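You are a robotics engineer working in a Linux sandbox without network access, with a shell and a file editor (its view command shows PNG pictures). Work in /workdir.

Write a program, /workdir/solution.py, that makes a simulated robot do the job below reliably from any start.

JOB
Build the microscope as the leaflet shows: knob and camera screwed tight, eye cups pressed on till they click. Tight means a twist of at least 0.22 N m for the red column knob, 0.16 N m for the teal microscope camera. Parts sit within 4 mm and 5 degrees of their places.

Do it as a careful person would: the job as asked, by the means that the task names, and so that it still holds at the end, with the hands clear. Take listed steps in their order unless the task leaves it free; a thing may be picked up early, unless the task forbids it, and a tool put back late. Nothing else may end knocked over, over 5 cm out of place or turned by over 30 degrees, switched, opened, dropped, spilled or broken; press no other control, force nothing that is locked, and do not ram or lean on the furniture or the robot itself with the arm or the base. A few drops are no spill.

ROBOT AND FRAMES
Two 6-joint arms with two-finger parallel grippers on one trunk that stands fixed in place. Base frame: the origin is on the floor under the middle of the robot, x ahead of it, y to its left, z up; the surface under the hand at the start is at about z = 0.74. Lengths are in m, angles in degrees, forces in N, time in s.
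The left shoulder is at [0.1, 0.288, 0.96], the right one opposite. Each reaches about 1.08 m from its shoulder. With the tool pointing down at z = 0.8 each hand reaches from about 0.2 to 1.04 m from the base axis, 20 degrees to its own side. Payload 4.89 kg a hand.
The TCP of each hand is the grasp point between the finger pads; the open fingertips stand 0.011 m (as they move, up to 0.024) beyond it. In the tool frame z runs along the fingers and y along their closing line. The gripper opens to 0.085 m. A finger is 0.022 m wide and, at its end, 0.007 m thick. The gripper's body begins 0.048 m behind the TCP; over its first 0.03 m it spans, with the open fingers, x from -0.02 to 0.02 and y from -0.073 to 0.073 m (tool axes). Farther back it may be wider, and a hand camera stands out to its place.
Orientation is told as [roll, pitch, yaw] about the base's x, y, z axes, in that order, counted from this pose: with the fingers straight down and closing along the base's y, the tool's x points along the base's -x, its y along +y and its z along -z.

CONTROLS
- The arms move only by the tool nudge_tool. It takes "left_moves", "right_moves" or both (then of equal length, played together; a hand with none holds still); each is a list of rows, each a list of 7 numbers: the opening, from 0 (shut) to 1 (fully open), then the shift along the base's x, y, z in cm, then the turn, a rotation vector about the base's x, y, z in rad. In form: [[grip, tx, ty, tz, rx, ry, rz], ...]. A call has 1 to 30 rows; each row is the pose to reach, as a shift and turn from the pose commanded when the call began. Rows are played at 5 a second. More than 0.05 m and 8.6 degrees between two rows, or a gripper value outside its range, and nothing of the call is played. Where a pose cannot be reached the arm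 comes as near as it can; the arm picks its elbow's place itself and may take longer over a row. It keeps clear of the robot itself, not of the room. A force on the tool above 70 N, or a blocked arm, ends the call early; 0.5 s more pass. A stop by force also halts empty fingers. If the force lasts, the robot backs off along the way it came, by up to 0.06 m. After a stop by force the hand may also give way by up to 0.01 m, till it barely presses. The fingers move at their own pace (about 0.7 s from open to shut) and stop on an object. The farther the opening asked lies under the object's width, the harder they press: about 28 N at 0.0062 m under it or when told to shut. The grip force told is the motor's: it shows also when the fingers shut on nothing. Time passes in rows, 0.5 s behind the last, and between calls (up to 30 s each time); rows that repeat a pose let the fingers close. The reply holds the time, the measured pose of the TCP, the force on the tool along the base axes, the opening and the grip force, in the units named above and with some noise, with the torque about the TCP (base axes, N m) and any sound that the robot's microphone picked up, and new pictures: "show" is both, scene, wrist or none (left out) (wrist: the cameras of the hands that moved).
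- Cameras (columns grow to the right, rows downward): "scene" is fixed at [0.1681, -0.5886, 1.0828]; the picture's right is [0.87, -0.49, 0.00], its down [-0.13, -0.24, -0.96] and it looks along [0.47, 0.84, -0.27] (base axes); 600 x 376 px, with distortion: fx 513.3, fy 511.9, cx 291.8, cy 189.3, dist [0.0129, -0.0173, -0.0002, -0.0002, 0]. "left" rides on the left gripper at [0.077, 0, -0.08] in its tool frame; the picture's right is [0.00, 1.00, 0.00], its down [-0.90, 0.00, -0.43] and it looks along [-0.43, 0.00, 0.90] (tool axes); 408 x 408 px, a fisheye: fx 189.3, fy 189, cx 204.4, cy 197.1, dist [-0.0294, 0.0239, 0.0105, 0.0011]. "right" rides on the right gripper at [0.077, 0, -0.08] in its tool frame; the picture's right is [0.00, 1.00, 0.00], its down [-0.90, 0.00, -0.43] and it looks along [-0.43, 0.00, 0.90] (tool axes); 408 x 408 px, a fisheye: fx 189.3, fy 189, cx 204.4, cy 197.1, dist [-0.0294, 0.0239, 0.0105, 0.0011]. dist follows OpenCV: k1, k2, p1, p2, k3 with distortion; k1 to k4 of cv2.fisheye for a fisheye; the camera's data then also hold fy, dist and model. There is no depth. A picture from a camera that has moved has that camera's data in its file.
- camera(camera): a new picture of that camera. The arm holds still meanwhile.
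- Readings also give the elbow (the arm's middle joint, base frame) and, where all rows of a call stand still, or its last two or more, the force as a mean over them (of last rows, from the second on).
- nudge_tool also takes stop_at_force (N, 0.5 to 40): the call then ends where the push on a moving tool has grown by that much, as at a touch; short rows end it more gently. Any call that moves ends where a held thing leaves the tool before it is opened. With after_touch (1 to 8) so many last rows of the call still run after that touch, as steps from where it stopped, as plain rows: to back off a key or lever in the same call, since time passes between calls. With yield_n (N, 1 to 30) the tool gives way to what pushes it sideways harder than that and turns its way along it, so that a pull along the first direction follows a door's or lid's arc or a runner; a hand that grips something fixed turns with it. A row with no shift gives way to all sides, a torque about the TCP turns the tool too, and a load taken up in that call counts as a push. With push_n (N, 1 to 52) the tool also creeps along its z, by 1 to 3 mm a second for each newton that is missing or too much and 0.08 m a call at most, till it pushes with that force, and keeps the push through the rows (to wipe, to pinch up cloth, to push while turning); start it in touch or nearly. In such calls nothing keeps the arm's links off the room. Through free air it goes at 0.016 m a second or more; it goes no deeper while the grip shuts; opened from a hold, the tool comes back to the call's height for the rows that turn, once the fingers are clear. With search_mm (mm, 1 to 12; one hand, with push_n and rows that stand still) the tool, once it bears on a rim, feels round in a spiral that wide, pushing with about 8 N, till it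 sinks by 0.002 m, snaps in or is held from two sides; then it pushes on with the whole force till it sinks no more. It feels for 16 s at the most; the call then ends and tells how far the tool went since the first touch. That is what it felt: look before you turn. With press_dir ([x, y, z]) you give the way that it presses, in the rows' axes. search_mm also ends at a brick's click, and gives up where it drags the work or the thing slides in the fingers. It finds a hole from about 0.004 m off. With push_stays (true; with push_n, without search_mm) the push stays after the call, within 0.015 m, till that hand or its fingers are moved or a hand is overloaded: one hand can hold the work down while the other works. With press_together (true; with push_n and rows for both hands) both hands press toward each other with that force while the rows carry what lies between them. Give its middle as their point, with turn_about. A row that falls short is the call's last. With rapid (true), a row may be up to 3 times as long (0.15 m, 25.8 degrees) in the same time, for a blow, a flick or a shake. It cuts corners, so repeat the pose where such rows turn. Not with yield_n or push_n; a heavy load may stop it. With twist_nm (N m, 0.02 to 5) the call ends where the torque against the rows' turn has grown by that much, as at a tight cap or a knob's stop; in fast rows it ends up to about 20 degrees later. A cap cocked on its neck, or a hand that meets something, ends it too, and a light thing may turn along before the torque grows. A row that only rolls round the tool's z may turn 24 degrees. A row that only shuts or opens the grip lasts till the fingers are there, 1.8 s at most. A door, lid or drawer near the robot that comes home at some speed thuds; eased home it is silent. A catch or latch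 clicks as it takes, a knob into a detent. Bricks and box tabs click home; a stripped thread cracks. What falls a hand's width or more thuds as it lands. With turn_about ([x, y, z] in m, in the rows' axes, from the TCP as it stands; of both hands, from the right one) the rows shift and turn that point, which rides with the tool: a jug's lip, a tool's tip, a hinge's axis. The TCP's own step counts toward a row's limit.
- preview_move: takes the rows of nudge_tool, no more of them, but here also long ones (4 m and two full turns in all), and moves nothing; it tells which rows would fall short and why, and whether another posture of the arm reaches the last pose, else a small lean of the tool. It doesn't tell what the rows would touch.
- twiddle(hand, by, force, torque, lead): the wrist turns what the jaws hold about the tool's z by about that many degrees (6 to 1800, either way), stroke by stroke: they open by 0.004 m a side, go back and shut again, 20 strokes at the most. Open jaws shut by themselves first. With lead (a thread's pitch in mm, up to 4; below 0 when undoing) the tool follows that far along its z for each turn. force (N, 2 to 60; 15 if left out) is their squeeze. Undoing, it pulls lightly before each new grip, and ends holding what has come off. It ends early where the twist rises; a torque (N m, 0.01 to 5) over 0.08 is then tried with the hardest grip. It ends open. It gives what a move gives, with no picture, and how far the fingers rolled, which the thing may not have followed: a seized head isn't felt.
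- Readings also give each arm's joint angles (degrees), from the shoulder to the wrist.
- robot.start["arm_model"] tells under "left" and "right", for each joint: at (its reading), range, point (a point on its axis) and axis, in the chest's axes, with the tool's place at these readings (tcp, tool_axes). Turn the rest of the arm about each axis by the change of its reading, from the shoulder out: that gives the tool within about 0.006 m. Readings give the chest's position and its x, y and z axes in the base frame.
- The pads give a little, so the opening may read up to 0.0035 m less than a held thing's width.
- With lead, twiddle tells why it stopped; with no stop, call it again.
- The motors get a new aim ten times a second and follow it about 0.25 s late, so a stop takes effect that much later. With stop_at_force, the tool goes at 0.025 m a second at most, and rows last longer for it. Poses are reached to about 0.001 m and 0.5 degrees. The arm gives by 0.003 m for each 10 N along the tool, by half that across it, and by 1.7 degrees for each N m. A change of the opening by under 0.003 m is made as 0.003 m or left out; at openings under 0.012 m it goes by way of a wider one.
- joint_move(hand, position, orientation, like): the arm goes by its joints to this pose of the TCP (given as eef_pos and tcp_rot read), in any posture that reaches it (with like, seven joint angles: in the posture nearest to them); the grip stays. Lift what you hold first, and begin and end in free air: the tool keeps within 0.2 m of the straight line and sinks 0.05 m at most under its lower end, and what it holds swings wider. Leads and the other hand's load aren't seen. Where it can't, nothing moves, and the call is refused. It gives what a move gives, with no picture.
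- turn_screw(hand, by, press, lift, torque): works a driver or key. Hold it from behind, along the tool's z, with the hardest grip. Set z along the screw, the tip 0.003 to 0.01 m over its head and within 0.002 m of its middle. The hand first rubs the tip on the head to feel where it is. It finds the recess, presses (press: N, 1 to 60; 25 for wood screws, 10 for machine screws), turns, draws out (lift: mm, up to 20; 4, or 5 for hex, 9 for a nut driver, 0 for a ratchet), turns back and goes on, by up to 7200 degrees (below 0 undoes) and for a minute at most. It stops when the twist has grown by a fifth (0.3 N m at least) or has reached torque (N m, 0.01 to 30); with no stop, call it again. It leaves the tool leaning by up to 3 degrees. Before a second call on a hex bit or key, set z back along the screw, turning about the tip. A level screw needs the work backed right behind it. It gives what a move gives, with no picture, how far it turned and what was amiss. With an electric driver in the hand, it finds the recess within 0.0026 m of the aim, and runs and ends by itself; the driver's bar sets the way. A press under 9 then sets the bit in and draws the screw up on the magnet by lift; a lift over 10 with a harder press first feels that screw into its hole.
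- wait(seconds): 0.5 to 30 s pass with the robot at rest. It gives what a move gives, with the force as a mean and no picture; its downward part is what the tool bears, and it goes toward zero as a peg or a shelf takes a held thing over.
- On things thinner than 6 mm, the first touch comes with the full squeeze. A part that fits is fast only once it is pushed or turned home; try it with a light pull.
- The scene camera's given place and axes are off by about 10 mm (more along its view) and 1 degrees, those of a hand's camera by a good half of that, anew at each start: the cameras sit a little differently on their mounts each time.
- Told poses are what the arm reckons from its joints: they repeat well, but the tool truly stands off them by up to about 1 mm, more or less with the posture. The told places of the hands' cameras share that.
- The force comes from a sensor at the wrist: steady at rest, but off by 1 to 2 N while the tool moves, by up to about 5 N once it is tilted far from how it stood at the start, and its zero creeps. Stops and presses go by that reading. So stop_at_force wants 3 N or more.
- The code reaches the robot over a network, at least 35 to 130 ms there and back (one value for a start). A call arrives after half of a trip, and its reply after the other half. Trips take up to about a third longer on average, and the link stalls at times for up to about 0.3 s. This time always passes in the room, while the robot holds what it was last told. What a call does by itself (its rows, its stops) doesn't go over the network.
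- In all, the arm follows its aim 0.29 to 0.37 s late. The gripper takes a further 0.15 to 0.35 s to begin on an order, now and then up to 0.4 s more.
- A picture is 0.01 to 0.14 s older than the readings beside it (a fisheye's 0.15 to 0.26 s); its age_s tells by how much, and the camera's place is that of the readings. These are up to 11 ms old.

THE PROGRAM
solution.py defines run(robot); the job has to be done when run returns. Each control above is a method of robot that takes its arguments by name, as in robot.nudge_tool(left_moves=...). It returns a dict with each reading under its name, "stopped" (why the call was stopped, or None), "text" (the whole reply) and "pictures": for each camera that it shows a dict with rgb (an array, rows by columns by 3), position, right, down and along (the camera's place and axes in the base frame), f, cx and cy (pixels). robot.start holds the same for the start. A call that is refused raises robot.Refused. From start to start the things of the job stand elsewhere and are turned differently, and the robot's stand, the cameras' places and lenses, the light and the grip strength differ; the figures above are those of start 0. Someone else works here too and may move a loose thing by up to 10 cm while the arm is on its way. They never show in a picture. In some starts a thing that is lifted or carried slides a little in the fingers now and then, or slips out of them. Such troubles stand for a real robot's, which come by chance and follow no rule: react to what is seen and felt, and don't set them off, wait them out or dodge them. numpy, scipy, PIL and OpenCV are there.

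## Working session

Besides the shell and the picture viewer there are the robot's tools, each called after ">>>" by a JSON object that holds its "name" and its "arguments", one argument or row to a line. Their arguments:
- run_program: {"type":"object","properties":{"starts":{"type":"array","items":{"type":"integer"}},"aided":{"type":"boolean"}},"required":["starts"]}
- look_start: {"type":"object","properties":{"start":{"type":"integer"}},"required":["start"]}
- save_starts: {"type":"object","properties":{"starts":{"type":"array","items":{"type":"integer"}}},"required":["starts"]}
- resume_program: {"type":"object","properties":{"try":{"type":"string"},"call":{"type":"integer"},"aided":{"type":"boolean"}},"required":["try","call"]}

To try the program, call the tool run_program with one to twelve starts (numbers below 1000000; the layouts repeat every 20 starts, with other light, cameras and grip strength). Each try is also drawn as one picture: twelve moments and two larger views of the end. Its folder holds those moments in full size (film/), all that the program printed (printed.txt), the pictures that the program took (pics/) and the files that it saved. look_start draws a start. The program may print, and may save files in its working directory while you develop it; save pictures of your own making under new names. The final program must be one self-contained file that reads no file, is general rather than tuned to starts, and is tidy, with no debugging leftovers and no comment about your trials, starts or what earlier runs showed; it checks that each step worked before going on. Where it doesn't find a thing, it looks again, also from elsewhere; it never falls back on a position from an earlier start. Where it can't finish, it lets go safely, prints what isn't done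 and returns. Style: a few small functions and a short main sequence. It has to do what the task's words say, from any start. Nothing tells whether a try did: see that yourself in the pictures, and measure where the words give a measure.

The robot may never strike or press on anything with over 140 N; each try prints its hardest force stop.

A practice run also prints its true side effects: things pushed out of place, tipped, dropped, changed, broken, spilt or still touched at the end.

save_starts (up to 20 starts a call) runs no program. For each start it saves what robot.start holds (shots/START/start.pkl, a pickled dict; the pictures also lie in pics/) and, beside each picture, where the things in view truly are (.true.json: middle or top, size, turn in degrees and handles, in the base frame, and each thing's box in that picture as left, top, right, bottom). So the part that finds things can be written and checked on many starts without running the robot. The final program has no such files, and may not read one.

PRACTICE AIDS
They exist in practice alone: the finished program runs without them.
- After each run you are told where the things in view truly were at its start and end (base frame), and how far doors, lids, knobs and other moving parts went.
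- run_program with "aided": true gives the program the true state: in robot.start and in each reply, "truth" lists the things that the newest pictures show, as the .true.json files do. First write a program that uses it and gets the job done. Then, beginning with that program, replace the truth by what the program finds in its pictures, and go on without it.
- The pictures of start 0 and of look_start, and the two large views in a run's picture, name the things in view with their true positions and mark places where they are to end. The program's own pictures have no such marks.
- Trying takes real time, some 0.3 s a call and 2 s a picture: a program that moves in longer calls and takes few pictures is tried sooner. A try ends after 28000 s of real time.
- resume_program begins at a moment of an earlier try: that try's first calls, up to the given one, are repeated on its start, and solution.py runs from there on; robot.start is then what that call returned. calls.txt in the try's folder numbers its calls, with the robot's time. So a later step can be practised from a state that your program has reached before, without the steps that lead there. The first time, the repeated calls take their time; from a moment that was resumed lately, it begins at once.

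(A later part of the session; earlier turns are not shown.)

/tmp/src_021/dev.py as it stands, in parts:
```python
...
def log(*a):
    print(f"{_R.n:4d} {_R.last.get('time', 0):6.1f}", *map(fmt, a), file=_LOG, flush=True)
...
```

>>> {"name": "run_program", "arguments": {
  "starts": [204,205,207,208,209,210,211,212,213,214,215,218]
}}

```text
start 204: the program ran to its end; ended at 942 s after 415 calls; force stops 0; side effects: none; picture: runs/021_start204/film.png
truly, at the start (base frame, m): microscope base middle [0.591, 0.344, 0.84], turned -94.0 degrees; white heat pad middle [0.695, 0.165, 0.744], turned -91.0 degrees; blue board holder middle [0.458, 0.547, 0.746], turned -61.0 degrees; beige jaw middle [0.465, 0.671, 0.752], turned 0.0 degrees; beige jaw middle [0.408, 0.382, 0.752], turned 111.0 degrees; long spacer middle [0.506, -0.076, 0.76], turned 16.0 degrees; ring light middle [0.796, 0.681, 0.754], turned 79.0 degrees; focus arm middle [0.631, 0.515, 0.765], turned -78.0 degrees; short spacer middle [0.383, 0.132, 0.751], turned -168.0 degrees; zoom body middle [0.589, 0.187, 0.782], turned -109.0 degrees; binocular head middle [0.81, -0.007, 0.77], turned 30.0 degrees; eyepiece middle [0.489, 0.049, 0.764], turned -19.0 degrees; eyepiece middle [0.688, -0.038, 0.764], turned 29.0 degrees; camera adapter middle [0.414, 0.231, 0.761], turned 160.0 degrees; red column knob middle [0.546, 0.008, 0.748], turned 168.0 degrees; rubber eye cup middle [0.423, 0.005, 0.747], turned 147.0 degrees
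truly, at the end (base frame, m): microscope base middle [0.591, 0.344, 0.84], turned -94.0 degrees; white heat pad middle [0.556, 0.347, 0.762], turned 85.0 degrees; blue board holder middle [0.556, 0.348, 0.772], turned -95.0 degrees; beige jaw middle [0.554, 0.319, 0.778], turned 85.0 degrees; long spacer middle [0.666, 0.338, 0.808], turned -5.0 degrees; ring light middle [0.603, 0.344, 0.842], turned -95.0 degrees; focus arm middle [0.607, 0.344, 0.881], turned -95.0 degrees; short spacer middle [0.667, 0.338, 0.917], turned 175.0 degrees; zoom body middle [0.557, 0.348, 0.883], turned -95.0 degrees; binocular head middle [0.551, 0.348, 0.945], turned -95.0 degrees; eyepiece middle [0.518, 0.32, 0.972], turned 23.0 degrees; eyepiece middle [0.523, 0.382, 0.972], turned 85.0 degrees; camera adapter middle [0.576, 0.347, 0.969], turned 72.0 degrees; red column knob middle [0.666, 0.339, 0.936], turned 139.0 degrees; rubber eye cup middle [0.506, 0.321, 0.993], turned -175.0 degrees; rubber eye cup middle [0.511, 0.383, 0.993], turned 169.0 degrees
calls 415 cpu 82 MB 319

start 205: the program ran to its end; ended at 1014 s after 422 calls; force stops 0; side effects: none; picture: runs/021_start205/film.png
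truly, at the start (base frame, m): microscope base middle [0.563, 0.285, 0.84], turned -93.0 degrees; white heat pad middle [0.745, 0.279, 0.744], turned -74.0 degrees; blue board holder middle [0.489, 0.468, 0.746], turned -94.0 degrees; beige jaw middle [0.428, 0.556, 0.752], turned -91.0 degrees; beige jaw middle [0.503, 0.657, 0.752], turned -64.0 degrees; long spacer middle [0.399, 0.465, 0.76], turned -14.0 degrees; ring light middle [0.645, 0.621, 0.754], turned 121.0 degrees; focus arm middle [0.667, 0.476, 0.765], turned -97.0 degrees; short spacer middle [0.506, -0.021, 0.751], turned 78.0 degrees; zoom body middle [0.552, 0.132, 0.782], turned -79.0 degrees; binocular head middle [0.835, -0.02, 0.77], turned -51.0 degrees; eyepiece middle [0.459, 0.114, 0.764], turned -91.0 degrees; eyepiece middle [0.679, 0.155, 0.764], turned -92.0 degrees; camera adapter middle [0.744, 0.379, 0.761], turned -168.0 degrees; red column knob middle [0.4, 0.071, 0.748], turned -12.0 degrees; rubber eye cup middle [0.466, 0.054, 0.747], turned -163.0 degrees
truly, at the end (base frame, m): microscope base middle [0.563, 0.285, 0.84], turned -93.0 degrees; white heat pad middle [0.529, 0.286, 0.762], turned 88.0 degrees; blue board holder middle [0.528, 0.286, 0.772], turned -93.0 degrees; beige jaw middle [0.527, 0.258, 0.778], turned -93.0 degrees; ring light middle [0.575, 0.284, 0.842], turned -93.0 degrees; focus arm middle [0.579, 0.284, 0.881], turned -93.0 degrees; short spacer middle [0.639, 0.281, 0.917], turned 87.0 degrees; zoom body middle [0.529, 0.286, 0.883], turned 87.0 degrees; binocular head middle [0.523, 0.287, 0.945], turned -93.0 degrees; eyepiece middle [0.494, 0.319, 0.972], turned -67.0 degrees; eyepiece middle [0.491, 0.258, 0.972], turned -80.0 degrees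; camera adapter middle [0.548, 0.286, 0.969], turned 164.0 degrees; red column knob middle [0.638, 0.281, 0.936], turned -76.0 degrees; rubber eye cup middle [0.482, 0.32, 0.994], turned -50.0 degrees; rubber eye cup middle [0.479, 0.258, 0.994], turned -144.0 degrees; teal microscope camera middle [0.548, 0.286, 1.005], turned 87.0 degrees
calls 422 cpu 84 MB 319

start 207: the program ran to its end; ended at 1029 s after 429 calls; force stops 0; side effects: none; picture: runs/021_start207/film.png
truly, at the start (base frame, m): microscope base middle [0.806, 0.38, 0.84], turned -88.0 degrees; white heat pad middle [0.833, 0.128, 0.744], turned -94.0 degrees; blue board holder middle [0.598, 0.453, 0.746], turned -82.0 degrees; beige jaw middle [0.627, 0.627, 0.752], turned 173.0 degrees; beige jaw middle [0.634, 0.696, 0.752], turned -55.0 degrees; long spacer middle [0.708, 0.195, 0.76], turned -131.0 degrees; ring light middle [0.859, 0.689, 0.754], turned -152.0 degrees; focus arm middle [0.73, 0.54, 0.765], turned -94.0 degrees; short spacer middle [0.711, -0.067, 0.751], turned 77.0 degrees; zoom body middle [0.632, 0.311, 0.782], turned 63.0 degrees; binocular head middle [1.034, 0.03, 0.77], turned 157.0 degrees; eyepiece middle [0.744, 0.111, 0.764], turned 55.0 degrees; eyepiece middle [0.604, 0.136, 0.764], turned 167.0 degrees; camera adapter middle [0.931, 0.105, 0.761], turned 98.0 degrees; red column knob middle [0.78, -0.051, 0.748], turned 73.0 degrees; rubber eye cup middle [0.665, 0.097, 0.747], turned -35.0 degrees
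truly, at the end (base frame, m): microscope base middle [0.806, 0.38, 0.84], turned -88.0 degrees; white heat pad middle [0.771, 0.378, 0.762], turned 92.0 degrees; blue board holder middle [0.771, 0.379, 0.772], turned -88.0 degrees; beige jaw middle [0.772, 0.35, 0.778], turned 92.0 degrees; ring light middle [0.818, 0.38, 0.842], turned -88.0 degrees; focus arm middle [0.821, 0.38, 0.881], turned -88.0 degrees; short spacer middle [0.881, 0.382, 0.917], turned -178.0 degrees; zoom body middle [0.772, 0.378, 0.883], turned 92.0 degrees; binocular head middle [0.765, 0.378, 0.945], turned -88.0 degrees; eyepiece middle [0.734, 0.408, 0.972], turned 90.0 degrees; eyepiece middle [0.736, 0.346, 0.972], turned -176.0 degrees; red column knob middle [0.881, 0.382, 0.936], turned 35.0 degrees; rubber eye cup middle [0.724, 0.345, 0.994], turned -19.0 degrees; rubber eye cup middle [0.722, 0.407, 0.994], turned 116.0 degrees; teal microscope camera middle [0.79, 0.379, 1.005], turned 91.0 degrees
calls 429 cpu 84 MB 319

start 208: the program ran to its end; ended at 1105 s after 479 calls; force stops 0; side effects: none; picture: runs/021_start208/film.png
truly, at the start (base frame, m): microscope base middle [0.724, 0.234, 0.84], turned -87.0 degrees; white heat pad middle [0.864, 0.063, 0.744], turned -93.0 degrees; blue board holder middle [0.641, 0.595, 0.746], turned 162.0 degrees; beige jaw middle [0.595, 0.383, 0.752], turned 8.0 degrees; beige jaw middle [0.571, 0.513, 0.752], turned 154.0 degrees; long spacer middle [0.57, 0.147, 0.76], turned 149.0 degrees; ring light middle [0.85, 0.593, 0.754], turned 42.0 degrees; focus arm middle [0.831, 0.384, 0.765], turned -86.0 degrees; short spacer middle [0.722, -0.163, 0.751], turned 162.0 degrees; zoom body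 middle [0.559, 0.028, 0.782], turned 165.0 degrees; binocular head middle [0.996, -0.058, 0.77], turned 166.0 degrees; eyepiece middle [0.698, -0.078, 0.764], turned 34.0 degrees; eyepiece middle [0.763, -0.047, 0.764], turned -92.0 degrees; camera adapter middle [0.658, 0.391, 0.761], turned -6.0 degrees; red column knob middle [0.853, -0.151, 0.748], turned 115.0 degrees; rubber eye cup middle [0.615, -0.118, 0.747], turned 100.0 degrees
truly, at the end (base frame, m): microscope base middle [0.724, 0.234, 0.84], turned -87.0 degrees; white heat pad middle [0.689, 0.232, 0.762], turned -87.0 degrees; blue board holder middle [0.689, 0.233, 0.772], turned 92.0 degrees; beige jaw middle [0.69, 0.205, 0.778], turned -87.0 degrees; beige jaw middle [0.687, 0.26, 0.778], turned 92.0 degrees; long spacer middle [0.799, 0.238, 0.808], turned -177.0 degrees; ring light middle [0.736, 0.234, 0.842], turned -87.0 degrees; focus arm middle [0.739, 0.235, 0.881], turned -87.0 degrees; short spacer middle [0.799, 0.238, 0.917], turned -177.0 degrees; zoom body middle [0.689, 0.232, 0.883], turned 93.0 degrees; binocular head middle [0.683, 0.232, 0.945], turned -87.0 degrees; eyepiece middle [0.655, 0.199, 0.972], turned 55.0 degrees; eyepiece middle [0.652, 0.261, 0.972], turned -63.0 degrees; camera adapter middle [0.708, 0.233, 0.969], turned -116.0 degrees; red column knob middle [0.799, 0.238, 0.936], turned 39.0 degrees; rubber eye cup middle [0.642, 0.199, 0.994], turned 113.0 degrees
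board holder: the left arm has no free way
board holder: the left arm has no free way
board holder: the left arm has no free way
short spacer: the hand did not get hold of the short spacer
calls 479 cpu 104 MB 319

start 209: the program ran to its end; ended at 1014 s after 454 calls; force stops 0; side effects: none; picture: runs/021_start209/film.png
truly, at the start (base frame, m): microscope base middle [0.575, 0.242, 0.84], turned -90.0 degrees; white heat pad middle [0.499, 0.022, 0.744], turned -82.0 degrees; blue board holder middle [0.498, 0.448, 0.746], turned 2.0 degrees; beige jaw middle [0.4, 0.588, 0.752], turned -106.0 degrees; beige jaw middle [0.448, 0.514, 0.752], turned -91.0 degrees; long spacer middle [0.396, 0.1, 0.76], turned 127.0 degrees; ring light middle [0.705, 0.56, 0.754], turned -5.0 degrees; focus arm middle [0.677, 0.411, 0.765], turned -97.0 degrees; short spacer middle [0.655, 0.045, 0.751], turned 86.0 degrees; zoom body middle [0.739, 0.167, 0.782], turned 85.0 degrees; binocular head middle [0.724, -0.047, 0.77], turned -167.0 degrees; eyepiece middle [0.573, -0.174, 0.764], turned 178.0 degrees; eyepiece middle [0.458, -0.141, 0.764], turned -23.0 degrees; camera adapter middle [0.405, 0.028, 0.761], turned -72.0 degrees; red column knob middle [0.389, -0.066, 0.748], turned 33.0 degrees; rubber eye cup middle [0.57, 0.093, 0.747], turned -76.0 degrees
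truly, at the end (base frame, m): microscope base middle [0.575, 0.242, 0.84], turned -90.0 degrees; white heat pad middle [0.54, 0.243, 0.762], turned -90.0 degrees; blue board holder middle [0.54, 0.242, 0.772], turned -90.0 degrees; beige jaw middle [0.541, 0.214, 0.778], turned -90.0 degrees; long spacer middle [0.65, 0.242, 0.808], turned -90.0 degrees; ring light middle [0.587, 0.242, 0.841], turned -90.0 degrees; focus arm middle [0.59, 0.242, 0.88], turned -90.0 degrees; short spacer middle [0.65, 0.242, 0.917], turned 90.0 degrees; zoom body middle [0.541, 0.243, 0.882], turned 90.0 degrees; binocular head middle [0.534, 0.243, 0.944], turned -90.0 degrees; eyepiece middle [0.503, 0.274, 0.97], turned -131.0 degrees; eyepiece middle [0.503, 0.212, 0.97], turned 38.0 degrees; red column knob middle [0.65, 0.242, 0.936], turned -95.0 degrees; rubber eye cup middle [0.49, 0.274, 0.991], turned -63.0 degrees; rubber eye cup middle [0.49, 0.212, 0.992], turned -36.0 degrees; teal microscope camera middle [0.557, 0.242, 1.003], turned -91.0 degrees
camera: something is not as it was
calls 454 cpu 83 MB 314

start 210: the program ran to its end; ended at 912 s after 392 calls; force stops 0; side effects: none; picture: runs/021_start210/film.png
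truly, at the start (base frame, m): microscope base middle [0.666, 0.335, 0.84], turned -94.0 degrees; white heat pad middle [0.799, 0.124, 0.744], turned -69.0 degrees; blue board holder middle [0.517, 0.506, 0.746], turned -126.0 degrees; beige jaw middle [0.481, 0.713, 0.752], turned 66.0 degrees; beige jaw middle [0.594, 0.636, 0.752], turned 100.0 degrees; long spacer middle [0.564, 0.141, 0.76], turned 34.0 degrees; ring light middle [0.828, 0.67, 0.754], turned 88.0 degrees; focus arm middle [0.741, 0.529, 0.765], turned 135.0 degrees; short spacer middle [0.501, 0.208, 0.751], turned 159.0 degrees; zoom body middle [0.687, 0.128, 0.782], turned -7.0 degrees; binocular head middle [0.925, 0.035, 0.77], turned 109.0 degrees; eyepiece middle [0.691, -0.004, 0.764], turned -176.0 degrees; eyepiece middle [0.718, 0.054, 0.764], turned -111.0 degrees; camera adapter middle [0.485, 0.39, 0.761], turned 33.0 degrees; red column knob middle [0.48, 0.14, 0.748], turned 107.0 degrees; rubber eye cup middle [0.539, -0.009, 0.747], turned 41.0 degrees
truly, at the end (base frame, m): microscope base middle [0.666, 0.335, 0.84], turned -94.0 degrees; white heat pad middle [0.632, 0.337, 0.762], turned 87.0 degrees; blue board holder middle [0.631, 0.337, 0.772], turned -93.0 degrees; beige jaw middle [0.63, 0.309, 0.778], turned 87.0 degrees; ring light middle [0.678, 0.334, 0.842], turned -94.0 degrees; focus arm middle [0.681, 0.334, 0.881], turned -94.0 degrees; short spacer middle [0.741, 0.33, 0.917], turned 176.0 degrees; zoom body middle [0.632, 0.337, 0.883], turned 86.0 degrees; binocular head middle [0.626, 0.338, 0.945], turned -94.0 degrees; eyepiece middle [0.598, 0.37, 0.972], turned -132.0 degrees; eyepiece middle [0.594, 0.308, 0.972], turned -87.0 degrees;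 red column knob middle [0.741, 0.33, 0.936], turned 42.0 degrees; rubber eye cup middle [0.581, 0.309, 0.994], turned 71.0 degrees; rubber eye cup middle [0.585, 0.371, 0.994], turned 124.0 degrees; teal microscope camera middle [0.651, 0.336, 1.005], turned -94.0 degrees
calls 392 cpu 74 MB 319

start 211: the program ran to its end; ended at 1121 s after 479 calls; force stops 0; side effects: none; picture: runs/021_start211/film.png
truly, at the start (base frame, m): microscope base middle [0.557, 0.348, 0.84], turned -92.0 degrees; white heat pad middle [0.723, 0.191, 0.744], turned -87.0 degrees; blue board holder middle [0.442, 0.546, 0.746], turned 97.0 degrees; beige jaw middle [0.425, 0.719, 0.752], turned -43.0 degrees; beige jaw middle [0.389, 0.434, 0.752], turned -168.0 degrees; long spacer middle [0.476, 0.163, 0.76], turned -153.0 degrees; ring light middle [0.571, 0.668, 0.754], turned 88.0 degrees; focus arm middle [0.578, 0.559, 0.765], turned -100.0 degrees; short spacer middle [0.388, 0.137, 0.751], turned 3.0 degrees; zoom body middle [0.613, 0.181, 0.782], turned -89.0 degrees; binocular head middle [0.788, 0.004, 0.77], turned -35.0 degrees; eyepiece middle [0.641, 0.081, 0.764], turned -30.0 degrees; eyepiece middle [0.534, 0.18, 0.764], turned -173.0 degrees; camera adapter middle [0.417, -0.012, 0.761], turned -86.0 degrees; red column knob middle [0.524, 0.007, 0.748], turned -174.0 degrees; rubber eye cup middle [0.377, 0.23, 0.747], turned -116.0 degrees
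truly, at the end (base frame, m): microscope base middle [0.557, 0.348, 0.84], turned -92.0 degrees; white heat pad middle [0.521, 0.35, 0.762], turned 88.0 degrees; blue board holder middle [0.521, 0.35, 0.772], turned 88.0 degrees; beige jaw middle [0.52, 0.322, 0.778], turned -92.0 degrees; beige jaw middle [0.522, 0.378, 0.778], turned -92.0 degrees; long spacer middle [0.631, 0.345, 0.808], turned -92.0 degrees; ring light middle [0.569, 0.348, 0.842], turned -93.0 degrees; focus arm middle [0.572, 0.348, 0.881], turned -93.0 degrees; short spacer middle [0.632, 0.345, 0.917], turned -2.0 degrees; zoom body middle [0.522, 0.351, 0.883], turned 87.0 degrees; binocular head middle [0.516, 0.351, 0.945], turned -93.0 degrees; eyepiece middle [0.485, 0.322, 0.972], turned -4.0 degrees; eyepiece middle [0.487, 0.384, 0.972], turned -125.0 degrees; camera adapter middle [0.541, 0.35, 0.969], turned -70.0 degrees; red column knob middle [0.632, 0.345, 0.936], turned 159.0 degrees; rubber eye cup middle [0.472, 0.322, 0.993], turned -92.0 degrees
heat pad: the heat pad slipped out of the hand
jaw: the jaw slipped out of the hand
eyepiece: the eyepiece slipped out of the hand
camera: the camera slipped out of the hand
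calls 479 cpu 95 MB 319

start 212: the program ran to its end; ended at 948 s after 410 calls; force stops 0; side effects: none; picture: runs/021_start212/film.png
truly, at the start (base frame, m): microscope base middle [0.794, -0.388, 0.84], turned 45.0 degrees; white heat pad middle [0.686, -0.568, 0.744], turned 41.0 degrees; blue board holder middle [0.754, -0.159, 0.746], turned -169.0 degrees; beige jaw middle [0.816, -0.062, 0.752], turned -131.0 degrees; beige jaw middle [0.901, -0.013, 0.752], turned 137.0 degrees; long spacer middle [0.496, -0.526, 0.76], turned 153.0 degrees; ring light middle [1.037, -0.193, 0.754], turned 78.0 degrees; focus arm middle [0.887, -0.252, 0.765], turned -135.0 degrees; short spacer middle [0.397, -0.475, 0.751], turned 43.0 degrees; zoom body middle [0.608, -0.53, 0.782], turned -141.0 degrees; binocular head middle [0.647, -0.735, 0.77], turned 166.0 degrees; eyepiece middle [0.67, -0.219, 0.764], turned 82.0 degrees; eyepiece middle [0.579, -0.369, 0.764], turned 15.0 degrees; camera adapter middle [0.504, -0.439, 0.761], turned -122.0 degrees; red column knob middle [0.618, -0.257, 0.748], turned 97.0 degrees; rubber eye cup middle [0.457, -0.592, 0.747], turned 0.0 degrees
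truly, at the end (base frame, m): microscope base middle [0.794, -0.388, 0.84], turned 45.0 degrees; white heat pad middle [0.819, -0.413, 0.762], turned 44.0 degrees; blue board holder middle [0.818, -0.413, 0.772], turned -136.0 degrees; beige jaw middle [0.838, -0.394, 0.778], turned -135.0 degrees; beige jaw middle [0.798, -0.433, 0.778], turned -136.0 degrees; long spacer middle [0.741, -0.335, 0.808], turned 45.0 degrees; ring light middle [0.786, -0.379, 0.841], turned 45.0 degrees; focus arm middle [0.784, -0.377, 0.88], turned 45.0 degrees; short spacer middle [0.741, -0.335, 0.917], turned 45.0 degrees; zoom body middle [0.819, -0.413, 0.882], turned -135.0 degrees; binocular head middle [0.824, -0.418, 0.944], turned 45.0 degrees; eyepiece middle [0.867, -0.418, 0.97], turned 62.0 degrees; eyepiece middle [0.823, -0.462, 0.97], turned 19.0 degrees; camera adapter middle [0.807, -0.401, 0.968], turned -163.0 degrees; red column knob middle [0.741, -0.335, 0.936], turned 51.0 degrees; rubber eye cup middle [0.832, -0.471, 0.991], turned 47.0 degrees
jaw: the hand did not get hold of the jaw
calls 410 cpu 74 MB 318

start 213: the program ran to its end; ended at 1024 s after 428 calls; force stops 0; side effects: none; picture: runs/021_start213/film.png
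truly, at the start (base frame, m): microscope base middle [0.449, 0.257, 0.84], turned 93.0 degrees; white heat pad middle [0.534, 0.064, 0.744], turned -7.0 degrees; blue board holder middle [0.307, 0.429, 0.746], turned 69.0 degrees; beige jaw middle [0.281, 0.583, 0.752], turned 63.0 degrees; beige jaw middle [0.379, 0.544, 0.752], turned 23.0 degrees; long spacer middle [0.276, 0.197, 0.76], turned 108.0 degrees; ring light middle [0.505, 0.567, 0.754], turned -176.0 degrees; focus arm middle [0.48, 0.405, 0.765], turned -88.0 degrees; short spacer middle [0.244, -0.044, 0.751], turned 58.0 degrees; zoom body middle [0.32, 0.017, 0.782], turned -86.0 degrees; binocular head middle [0.612, -0.072, 0.77], turned 24.0 degrees; eyepiece middle [0.345, 0.093, 0.764], turned 38.0 degrees; eyepiece middle [0.516, -0.038, 0.764], turned -72.0 degrees; camera adapter middle [0.46, -0.174, 0.761], turned 24.0 degrees; red column knob middle [0.319, -0.19, 0.748], turned 92.0 degrees; rubber eye cup middle [0.219, 0.101, 0.747], turned 87.0 degrees
truly, at the end (base frame, m): microscope base middle [0.449, 0.257, 0.84], turned 93.0 degrees; white heat pad middle [0.484, 0.259, 0.762], turned -87.0 degrees; blue board holder middle [0.484, 0.259, 0.772], turned -87.0 degrees; beige jaw middle [0.486, 0.232, 0.778], turned 93.0 degrees; long spacer middle [0.374, 0.253, 0.808], turned -177.0 degrees; ring light middle [0.437, 0.256, 0.842], turned 93.0 degrees; focus arm middle [0.434, 0.256, 0.881], turned 93.0 degrees; short spacer middle [0.374, 0.253, 0.917], turned -177.0 degrees; zoom body middle [0.484, 0.259, 0.883], turned -87.0 degrees; binocular head middle [0.491, 0.259, 0.945], turned 93.0 degrees; eyepiece middle [0.519, 0.292, 0.972], turned 73.0 degrees;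 eyepiece middle [0.523, 0.23, 0.972], turned -43.0 degrees; red column knob middle [0.374, 0.253, 0.936], turned 68.0 degrees; rubber eye cup middle [0.535, 0.23, 0.994], turned 118.0 degrees; rubber eye cup middle [0.532, 0.292, 0.994], turned 21.0 degrees; teal microscope camera middle [0.467, 0.258, 1.005], turned 93.0 degrees
calls 428 cpu 81 MB 313

start 214: the program ran to its end; ended at 1087 s after 452 calls; force stops 0; side effects: none; picture: runs/021_start214/film.png
truly, at the start (base frame, m): microscope base middle [0.575, 0.292, 0.84], turned -90.0 degrees; white heat pad middle [0.547, -0.046, 0.744], turned -172.0 degrees; blue board holder middle [0.513, 0.455, 0.746], turned 94.0 degrees; beige jaw middle [0.421, 0.584, 0.752], turned -110.0 degrees; beige jaw middle [0.437, 0.458, 0.752], turned 56.0 degrees; long spacer middle [0.423, -0.062, 0.76], turned 31.0 degrees; ring light middle [0.7, 0.656, 0.754], turned -110.0 degrees; focus arm middle [0.667, 0.502, 0.765], turned 116.0 degrees; short spacer middle [0.387, 0.023, 0.751], turned 61.0 degrees; zoom body middle [0.623, 0.13, 0.782], turned -81.0 degrees; binocular head middle [0.668, 0.001, 0.77], turned -92.0 degrees; eyepiece middle [0.424, 0.368, 0.764], turned 73.0 degrees; eyepiece middle [0.549, 0.106, 0.764], turned -22.0 degrees; camera adapter middle [0.406, 0.207, 0.761], turned -170.0 degrees; red column knob middle [0.445, 0.137, 0.748], turned -49.0 degrees; rubber eye cup middle [0.462, 0.04, 0.747], turned -33.0 degrees
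truly, at the end (base frame, m): microscope base middle [0.575, 0.292, 0.84], turned -90.0 degrees; white heat pad middle [0.54, 0.292, 0.762], turned -90.0 degrees; blue board holder middle [0.54, 0.292, 0.772], turned 90.0 degrees; beige jaw middle [0.541, 0.32, 0.778], turned -90.0 degrees; beige jaw middle [0.54, 0.264, 0.778], turned 90.0 degrees; long spacer middle [0.65, 0.292, 0.808], turned 90.0 degrees; ring light middle [0.587, 0.292, 0.841], turned -90.0 degrees; focus arm middle [0.59, 0.292, 0.88], turned -90.0 degrees; short spacer middle [0.65, 0.292, 0.917], turned 90.0 degrees; zoom body middle [0.541, 0.292, 0.882], turned 90.0 degrees; binocular head middle [0.534, 0.292, 0.944], turned -90.0 degrees; eyepiece middle [0.503, 0.261, 0.97], turned 63.0 degrees; eyepiece middle [0.503, 0.323, 0.97], turned -6.0 degrees; red column knob middle [0.65, 0.292, 0.936], turned 119.0 degrees; rubber eye cup middle [0.49, 0.323, 0.992], turned 33.0 degrees; rubber eye cup middle [0.49, 0.261, 0.992], turned -143.0 degrees
calls 452 cpu 88 MB 319

start 215: the program ran to its end; ended at 1061 s after 465 calls; force stops 0; side effects: none; picture: runs/021_start215/film.png
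truly, at the start (base frame, m): microscope base middle [0.727, 0.281, 0.84], turned -93.0 degrees; white heat pad middle [0.874, 0.111, 0.744], turned -66.0 degrees; blue board holder middle [0.6, 0.476, 0.746], turned -155.0 degrees; beige jaw middle [0.623, 0.587, 0.752], turned 119.0 degrees; beige jaw middle [0.841, 0.64, 0.752], turned 43.0 degrees; long spacer middle [0.569, 0.36, 0.76], turned 67.0 degrees; ring light middle [0.805, 0.55, 0.754], turned 86.0 degrees; focus arm middle [0.769, 0.442, 0.765], turned -94.0 degrees; short spacer middle [0.693, 0.029, 0.751], turned -78.0 degrees; zoom body middle [0.552, 0.261, 0.782], turned -37.0 degrees; binocular head middle [0.912, -0.06, 0.77], turned -55.0 degrees; eyepiece middle [0.891, 0.292, 0.764], turned -48.0 degrees; eyepiece middle [0.74, -0.138, 0.764], turned 103.0 degrees; camera adapter middle [0.511, 0.378, 0.761], turned -93.0 degrees; red column knob middle [0.778, 0.021, 0.748], turned -125.0 degrees; rubber eye cup middle [0.597, 0.021, 0.747], turned 103.0 degrees
truly, at the end (base frame, m): microscope base middle [0.727, 0.281, 0.84], turned -93.0 degrees; white heat pad middle [0.693, 0.283, 0.762], turned 87.0 degrees; blue board holder middle [0.692, 0.283, 0.772], turned -93.0 degrees; beige jaw middle [0.691, 0.255, 0.778], turned 87.0 degrees; long spacer middle [0.802, 0.278, 0.808], turned 178.0 degrees; ring light middle [0.739, 0.28, 0.842], turned -93.0 degrees; focus arm middle [0.743, 0.281, 0.881], turned -93.0 degrees; short spacer middle [0.803, 0.277, 0.917], turned -3.0 degrees; zoom body middle [0.693, 0.283, 0.883], turned 87.0 degrees; binocular head middle [0.687, 0.284, 0.945], turned -93.0 degrees; eyepiece middle [0.655, 0.254, 0.972], turned -7.0 degrees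; eyepiece middle [0.658, 0.316, 0.972], turned 128.0 degrees; camera adapter middle [0.712, 0.282, 0.969], turned 151.0 degrees; red column knob middle [0.802, 0.278, 0.936], turned 179.0 degrees; rubber eye cup middle [0.646, 0.317, 0.993], turned 129.0 degrees; rubber eye cup middle [0.643, 0.255, 0.994], turned -99.0 degrees
board holder: the hand did not get hold of the board holder
ring light: the ring light did not go in
calls 465 cpu 89 MB 319

start 218: the program ran to its end; ended at 1111 s after 464 calls; force stops 0; side effects: none; picture: runs/021_start218/film.png
truly, at the start (base frame, m): microscope base middle [0.484, 0.399, 0.84], turned -92.0 degrees; white heat pad middle [0.712, 0.206, 0.744], turned -92.0 degrees; blue board holder middle [0.445, 0.679, 0.746], turned -147.0 degrees; beige jaw middle [0.706, 0.469, 0.752], turned -94.0 degrees; beige jaw middle [0.424, 0.56, 0.752], turned -116.0 degrees; long spacer middle [0.477, 0.265, 0.76], turned 158.0 degrees; ring light middle [0.76, 0.743, 0.754], turned 57.0 degrees; focus arm middle [0.659, 0.596, 0.765], turned 80.0 degrees; short spacer middle [0.413, 0.066, 0.751], turned 169.0 degrees; zoom body middle [0.586, 0.213, 0.782], turned -18.0 degrees; binocular head middle [0.667, 0.076, 0.77], turned -88.0 degrees; eyepiece middle [0.698, 0.404, 0.764], turned 146.0 degrees; eyepiece middle [0.71, 0.304, 0.764], turned 9.0 degrees; camera adapter middle [0.835, 0.095, 0.761], turned -72.0 degrees; red column knob middle [0.544, 0.069, 0.748], turned -16.0 degrees; rubber eye cup middle [0.779, 0.035, 0.747], turned 57.0 degrees
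truly, at the end (base frame, m): microscope base middle [0.485, 0.399, 0.84], turned -92.0 degrees; white heat pad middle [0.449, 0.4, 0.762], turned 88.0 degrees; blue board holder middle [0.449, 0.4, 0.772], turned -92.0 degrees; beige jaw middle [0.448, 0.372, 0.778], turned -92.0 degrees; long spacer middle [0.559, 0.396, 0.808], turned 178.0 degrees; ring light middle [0.496, 0.399, 0.842], turned -93.0 degrees; focus arm middle [0.5, 0.399, 0.881], turned -93.0 degrees; short spacer middle [0.56, 0.396, 0.917], turned 178.0 degrees; zoom body middle [0.45, 0.402, 0.883], turned 87.0 degrees; binocular head middle [0.444, 0.402, 0.945], turned -93.0 degrees; eyepiece middle [0.415, 0.434, 0.972], turned -169.0 degrees; eyepiece middle [0.412, 0.372, 0.972], turned 19.0 degrees; camera adapter middle [0.468, 0.401, 0.969], turned -157.0 degrees; red column knob middle [0.559, 0.396, 0.936], turned -27.0 degrees; rubber eye cup middle [0.402, 0.435, 0.993], turned 73.0 degrees; rubber eye cup middle [0.4, 0.373, 0.993], turned 105.0 degrees
ring light: the hand did not get hold of the ring light
eye cup: the eye cup slipped out of the hand
calls 464 cpu 89 MB 319
```

```bash
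cd /workdir; cat > chk.sh <<'E'
#!/bin/bash
for d in runs/$1*; do echo "== $d"; grep -E "TROUBLE|HEARD|NO SNAP|STOPPED|MISSING|Traceback|DEFEAT|FERRY" $d/log.txt | cut -c1-${2:-170}; echo -n "   twists: "; awk '/CHECKPOINT ==== (knob|camera)/{printf " %s:",$5} /tighten/{printf " %s(h%s)",$4,$5} /stroke/{printf "s"} /press/{printf " p%s",$4} /socket/{printf " sock %s %s",$4,$10} END{print ""}' $d/log.txt; done
E
chmod +x chk.sh; ./chk.sh 021
```

```text
== runs/021_start204
 321  749.0 STOPPED stopped in row 2 (left hand): the held thing left the tool; the commanded pose is now the measured one 31.90
 349  802.7 plan 3.20 left camera [2.94 0.00 47.48 0.00 10.00 0.00] 37.80 FERRY 0.00 0.00
   twists:  knob:sssssssss 0.30(h0.52) p20 p20 camera: camera:sssss 0.04(h0.56) sock 0.50 -170.83]
== runs/021_start205
 117  289.9 plan 5.09 left ring light [0.00 21.10 26.90 -7.85 -7.85 -89.75] 28.20 FERRY 0.00 0.00
 294  722.9 HEARD the left forearm leant on something, up to 4 N [-21.86 385.41 69.45 0.09 -0.11 7.06]
 295  724.6 HEARD the left forearm leant on something, up to 5 N [-21.87 385.25 69.45 0.09 -0.11 7.07]
   twists:  knob:sssssssss 0.31(h-0.18) p20 p20 camera:ssssss 0.01(h-3.79) sock 0.58 -93.16]
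== runs/021_start207
 122  332.3 plan 7.97 left ring light [0.00 29.10 26.90 -7.85 7.85 89.75] 28.20 FERRY 0.00 0.00
 264  655.4 plan 12.40 left head [11.75 30.08 55.67 -64.19 -17.20 -137.67] 30 FERRY 0.00 0.00
 324  795.2 STOPPED stopped in row 2 (left hand): the held thing left the tool; the commanded pose is now the measured one 31.90
   twists:  knob:sssssssss 0.20(h0.52) p20 p20 camera:ssssss 0.01(h-4.04) sock 0.40 -18.58]
== runs/021_start208
  55  151.4 TROUBLE the left arm has no free way
  68  174.7 TROUBLE the left arm has no free way
  81  198.1 TROUBLE the left arm has no free way
 195  455.1 TROUBLE the hand did not get hold of the short spacer
 229  544.7 plan 4.62 left knob [-5.94 0.00 28.73 0.00 -20.00 0.00] 33.60 FERRY 0.00 0.00
   twists:  knob: knob:sssssssss 0.31(h0.93) p20 p20 camera:ssssss 0.04(h-0.03) sock 0.52 179.63]
== runs/021_start209
 386  869.0 TROUBLE something is not as it was
   twists:  knob:ssssssssss 0.17(h0.73) p20 p20 camera: camera:ssssss 0.02(h-4.91) sock 0.73 -63.61]
== runs/021_start210
 305  725.8 STOPPED stopped in row 2 (left hand): the held thing left the tool; the commanded pose is now the measured one 32.50
   twists:  knob:sssssssss 0.22(h0.72) p20 p20 camera:ssssss 0.03(h-2.90) sock 0.50 -102.59]
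== runs/021_start211
  42  121.8 STOPPED stopped in row 4 (left hand): the held thing left the tool; the commanded pose is now the measured one 0.00
  42  121.8 TROUBLE the heat pad slipped out of the hand
 103  270.4 STOPPED stopped in row 8 (left hand): the held thing left the tool; the commanded pose is now the measured one 0.00
 103  270.4 TROUBLE the jaw slipped out of the hand
 318  771.4 STOPPED heard: thud | stopped in row 5 (left hand): the held thing left the tool; the commanded pose is now the measured one 0.00
 318  771.4 HEARD heard: thud | stopped in row 5 (left hand): the held thing left the tool; the commanded pose is now the measured one [-12.65 511.27 292.45 20.38 0.82 -2
 318  771.4 TROUBLE the eyepiece slipped out of the hand
 398  948.0 STOPPED heard: thud | stopped in row 12 (left hand): the held thing left the tool; the commanded pose is now the measured one 0.00
 398  948.0 HEARD heard: thud | stopped in row 12 (left hand): the held thing left the tool; the commanded pose is now the measured one [-8.11 381.76 392.57 0.28 -0.46 -9
 398  948.0 TROUBLE the camera slipped out of the hand
 407  967.5 plan 3.71 left camera [-2.94 0.00 47.48 0.00 -10.00 0.00] 37.80 FERRY 0.00 0.00
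   twists:  knob:sssssssss 0.28(h1.02) p20 p20 camera: camera: camera:ssssss 0.03(h-3.34) sock 0.40 -7.40]
== runs/021_start212
  85  217.8 TROUBLE the hand did not get hold of the jaw
 335  783.7 STOPPED stopped in row 4 (right hand): the held thing left the tool; the commanded pose is now the measured one 24.80
   twists:  knob:sssssssss 0.27(h0.53) p20 p20 camera:ssssss 0.01(h-1.96) sock 0.74 128.39]
== runs/021_start213
 114  287.9 plan 4.36 left ring light [0.00 18.00 25.35 -0.00 -0.00 -90.00] 28.20 FERRY 0.00 0.00
   twists:  knob:sssssssss 0.20(h0.82) p20 p20 camera:ssssss 0.01(h0.63) sock 0.52 4.18]
== runs/021_start214
 146  382.5 plan 2.75 left focus arm [0.00 56.00 48.08 -0.00 -0.00 -90.00] 44 FERRY 0.00 0.00
 380  928.9 plan 3.40 left camera [-2.94 0.00 47.48 0.00 -10.00 0.00] 37.80 FERRY 0.00 0.00
   twists:  knob:ssssssssss 0.21(h0.94) p20 p20 camera: camera:ssssss 0.01(h-5.32) sock 0.41 -110.66]
== runs/021_start215
  56  152.7 TROUBLE the hand did not get hold of the board holder
 163  406.6 TROUBLE the ring light did not go in
 393  909.8 plan 4.75 left camera [-5.79 0.00 48.30 0.00 -20.00 0.00] 37.80 FERRY 0.00 0.00
   twists:  knob:sssssssss 0.20(h1.82) p20 p20 camera: camera:ssssss 0.01(h-4.49) sock 0.46 -62.72]
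== runs/021_start218
 133  319.2 TROUBLE the hand did not get hold of the ring light
 331  818.3 STOPPED stopped in row 4 (left hand): the held thing left the tool; the commanded pose is now the measured one 24.80
 331  818.3 TROUBLE the eye cup slipped out of the hand
 363  893.4 STOPPED stopped in row 2 (left hand): the held thing left the tool; the commanded pose is now the measured one 31.50
 392  956.5 plan 3.10 left camera [2.94 0.00 47.48 0.00 10.00 0.00] 37.80 FERRY 0.00 0.00
   twists:  knob:sssssssss 0.18(h1.13) p20 p20 camera: camera:ssssss 0.06(h-3.99) sock 0.50 -92.36]
```

```bash
cd /workdir; for s in 209 214 204; do grep -E "stroke|tighten|socket" runs/021_start$s/log.txt | cut -c1-230 | tail -11; echo; done; cat src/d_cam.py src/d_exp.py
```

```text
 244  572.4 stroke [0.20 1.44 -1.07] -159.83 [-0.80 3.10 3.80 -0.17 0.07 0.09] 33.30 
 250  582.3 stroke [-0.22 -0.30 -0.27] 101.42 [0.70 0.40 -0.60 -0.06 -0.06 -0.16] 33.30 stopped in row 3 (left hand): the torque grew by the amount 
 256  590.1 tighten 0.17 0.73 101.51 [0.80 0.00 -0.60 0.00 0.04 -0.15] 33.30 stopped in row 2 (left hand): the torque grew by the amount 
 407  915.5 stroke [0.89 -0.49 3.01] -160.22 [-0.30 0.50 2.90 -0.08 0.02 0.03] 38.10 
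 413  929.7 stroke [0.29 -0.18 2.60] -160.47 [-0.70 1.00 2.90 -0.05 -0.08 0.02] 38.10 
 419  943.7 stroke [-0.23 -0.86 -5.00] -160.08 [-7.20 1.40 38.30 0.00 0.30 0.05] 38.10 
 425  960.2 stroke [-0.47 -0.85 -6.20] -159.75 [-7.30 1.20 38.10 -0.01 0.16 0.05] 38.50 
 431  975.0 stroke [-0.12 -1.12 -7.10] -160.05 [-7.20 -0.80 38.40 0.01 0.13 0.06] 38.50 
 437  987.5 stroke [1.89 -0.30 -5.81] 38.81 [-0.10 1.50 2.80 -0.08 -0.02 0.01] 38.50 stopped in row 8 (left hand): the torque grew by the amount 
 443  996.8 tighten 0.02 -4.91 120.21 [-1.60 0.40 1.00 0.03 0.03 0.02] 38.10 stopped in row 4 (left hand): the torque grew by the amount 
 449 1003.9 socket 0.73 [-17.17 0.36 244.32 0.37 -2.36 -63.61]

 252  641.4 stroke [0.90 1.22 -0.87] -160.14 [-0.30 2.70 2.00 -0.13 -0.20 0.06] 33.50 
 258  652.1 stroke [-0.29 0.39 0.63] 72.41 [0.30 0.80 -0.30 0.07 0.15 -0.25] 33.50 stopped in row 4 (left hand): the torque grew by the amount 
 264  660.7 tighten 0.21 0.94 161.28 [0.60 0.60 0.00 -0.08 0.07 -0.22] 33.50 stopped in row 3 (left hand): the torque grew by the amount 
 405  983.1 stroke [-0.38 -0.83 2.71] -160.45 [-0.10 0.30 2.90 0.01 0.09 0.00] 38.00 
 411  998.4 stroke [-0.29 -0.03 2.79] -159.97 [0.60 0.50 2.80 -0.07 0.07 0.00] 38.00 
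 417 1013.7 stroke [-0.05 -0.95 -4.41] -160.00 [-7.10 -0.60 36.90 -0.26 0.28 0.01] 38.00 
 423 1029.6 stroke [-0.26 -0.91 -5.61] -159.70 [-5.90 -0.80 36.70 -0.16 0.43 0.02] 38.50 
 429 1045.7 stroke [-0.44 -0.65 -6.00] -159.91 [-3.50 -1.50 37.60 -0.29 0.35 0.02] 38.50 
 435 1059.1 stroke [-0.06 -1.17 -5.01] -14.11 [-3.50 1.90 4.70 -0.10 0.13 -0.06] 38.00 stopped in row 13 (left hand): the torque grew by the amount
 441 1069.1 tighten 0.01 -5.32 67.50 [1.00 0.50 2.30 0.01 0.05 -0.02] 38.50 stopped in row 5 (left hand): the torque grew by the amount 
 447 1077.4 socket 0.41 [-17.90 -0.48 243.61 2.31 -0.72 -110.66]

 220  529.4 stroke [-0.45 -0.59 1.62] -160.12 [-3.20 -1.10 3.10 -0.30 -0.10 0.06] 33.60 
 226  544.9 stroke [-0.28 -0.54 0.52] -159.64 [-1.10 -0.20 2.40 -0.11 -0.33 0.03] 33.60 
 232  558.4 stroke [0.16 -0.23 -0.28] -43.73 [0.00 0.70 0.50 0.11 -0.01 -0.18] 33.60 stopped in row 15 (left hand): the torque grew by the amount
 238  570.1 tighten 0.30 0.52 118.54 [2.20 1.30 -0.40 -0.15 -0.16 -0.31] 33.60 stopped in row 10 (left hand): the torque grew by the amount
 374  852.9 stroke [-0.56 -0.71 4.28] -160.06 [-4.90 0.50 2.70 0.14 0.22 0.06] 38.10 
 380  868.5 stroke [-0.70 0.51 4.16] -159.84 [-3.80 2.00 4.70 0.21 0.02 0.06] 38.10 
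 386  884.0 stroke [-0.48 -0.61 -0.24] -159.80 [-6.40 -1.00 37.00 0.06 -0.01 0.07] 37.50 
 392  901.5 stroke [-0.71 -0.67 -2.44] -159.91 [-9.20 -2.30 36.20 -0.01 0.35 0.05] 37.50 
 398  916.0 stroke [0.12 -0.61 -2.44] -87.21 [-4.00 -1.60 3.30 -0.10 -0.11 -0.02] 37.50 stopped in row 19 (left hand): the torque grew by the amount
 404  927.4 tighten 0.04 0.56 87.27 [-4.70 -1.50 2.90 -0.09 -0.20 -0.01] 37.50 stopped in row 4 (left hand): the torque grew by the amount 
 410  934.5 socket 0.50 [-15.71 2.45 244.59 -0.30 -1.20 -170.83]

def yaws(robot):
    out = {}
    for c in ("scene", "left"):
        T = robot.camera(camera=c).get("truth") or []
        for t in (T.get("things", []) if isinstance(T, dict) else T):
            if "camera" in t["name"] or "head" in t["name"]:
                out[t["name"][-7:]] = (round(t["centre"][2] * 1000, 1), t["yaw"])
    return out
def body(robot, world):
    arm = world.builder
    seat = min(world.named("adapter"), key=lambda t: 0).pose @ shift(z=37.3)
    log(yaws(robot))
    for stroke in range(4):
        roll(arm, min(arm.posture(arm.pose)[5] + 160, 330), 12, push_n=3, twist_nm=0.15)
        log("stroke", height(arm, seat), arm.posture(arm.pose)[5], feel(arm), heard(arm), yaws(robot))
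        regrip(arm, seat)
    for push in (10, 10, 20, 20, 20, 27, 27, 27, 27):
        roll(arm, 15, 2, push_n=push)
        log("pushed", push, height(arm, seat), arm.posture(arm.pose)[5], feel(arm), arm.width, heard(arm), yaws(robot))
def run(robot):
    dev_run(robot, body, RESUME)
def body(robot, world):
    arm = world.builder
    step = STEPS[13]
    host = [t for t in world.built if t.name == "eyepiece"][0]
    keep = GRIPS["eye cup"]
    out = lambda tilts: [Grip(0, 0, 4, [0], 33.8, 0, tilts)]
    for tag, grips, opening in (("out", out([0]), 32.5), ("out", out([0]), 30.5), ("out30", out([30, -30]), 31.5),
                                ("wall", keep[:1], 6.5), ("wall", keep[:1], 5), ("wall30", keep[1:], 6)):
        GRIPS["eye cup"] = [g._replace(cost=0) for g in grips]; SQUEEZE["eye cup"] = opening
        checkpoint(world, f"==== {tag} {opening}")
        try:
            tidy(world)
            plan = cheapest(*(make_plan(world, part, host.pose @ step.seat, step.depth + HOVER, False) for part in world.named(step.part)))
            log("plan", plan.cost, plan.ferry)
            if not plan.arm or plan.ferry: continue
            take(world, plan)
            snap(world, world.look(arm), "lifted")
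            seat = aim(world, arm, host, inv(host.pose) @ plan.target, step.depth)
            lower(arm, seat, -1, 1, 6)
            snap(world, world.look(arm), "lowered")
            lower(arm, seat, step.depth + HOVER, 4, 15)
            tidy(world)
        except Trouble as t:
            log("TROUBLE", t)
    GRIPS["eye cup"] = keep; SQUEEZE["eye cup"] = 0
    for step in STEPS[13:]:
        build(world, step)
    checkpoint(world, "end")
def run(robot):
    dev_run(robot, body, RESUME)
```

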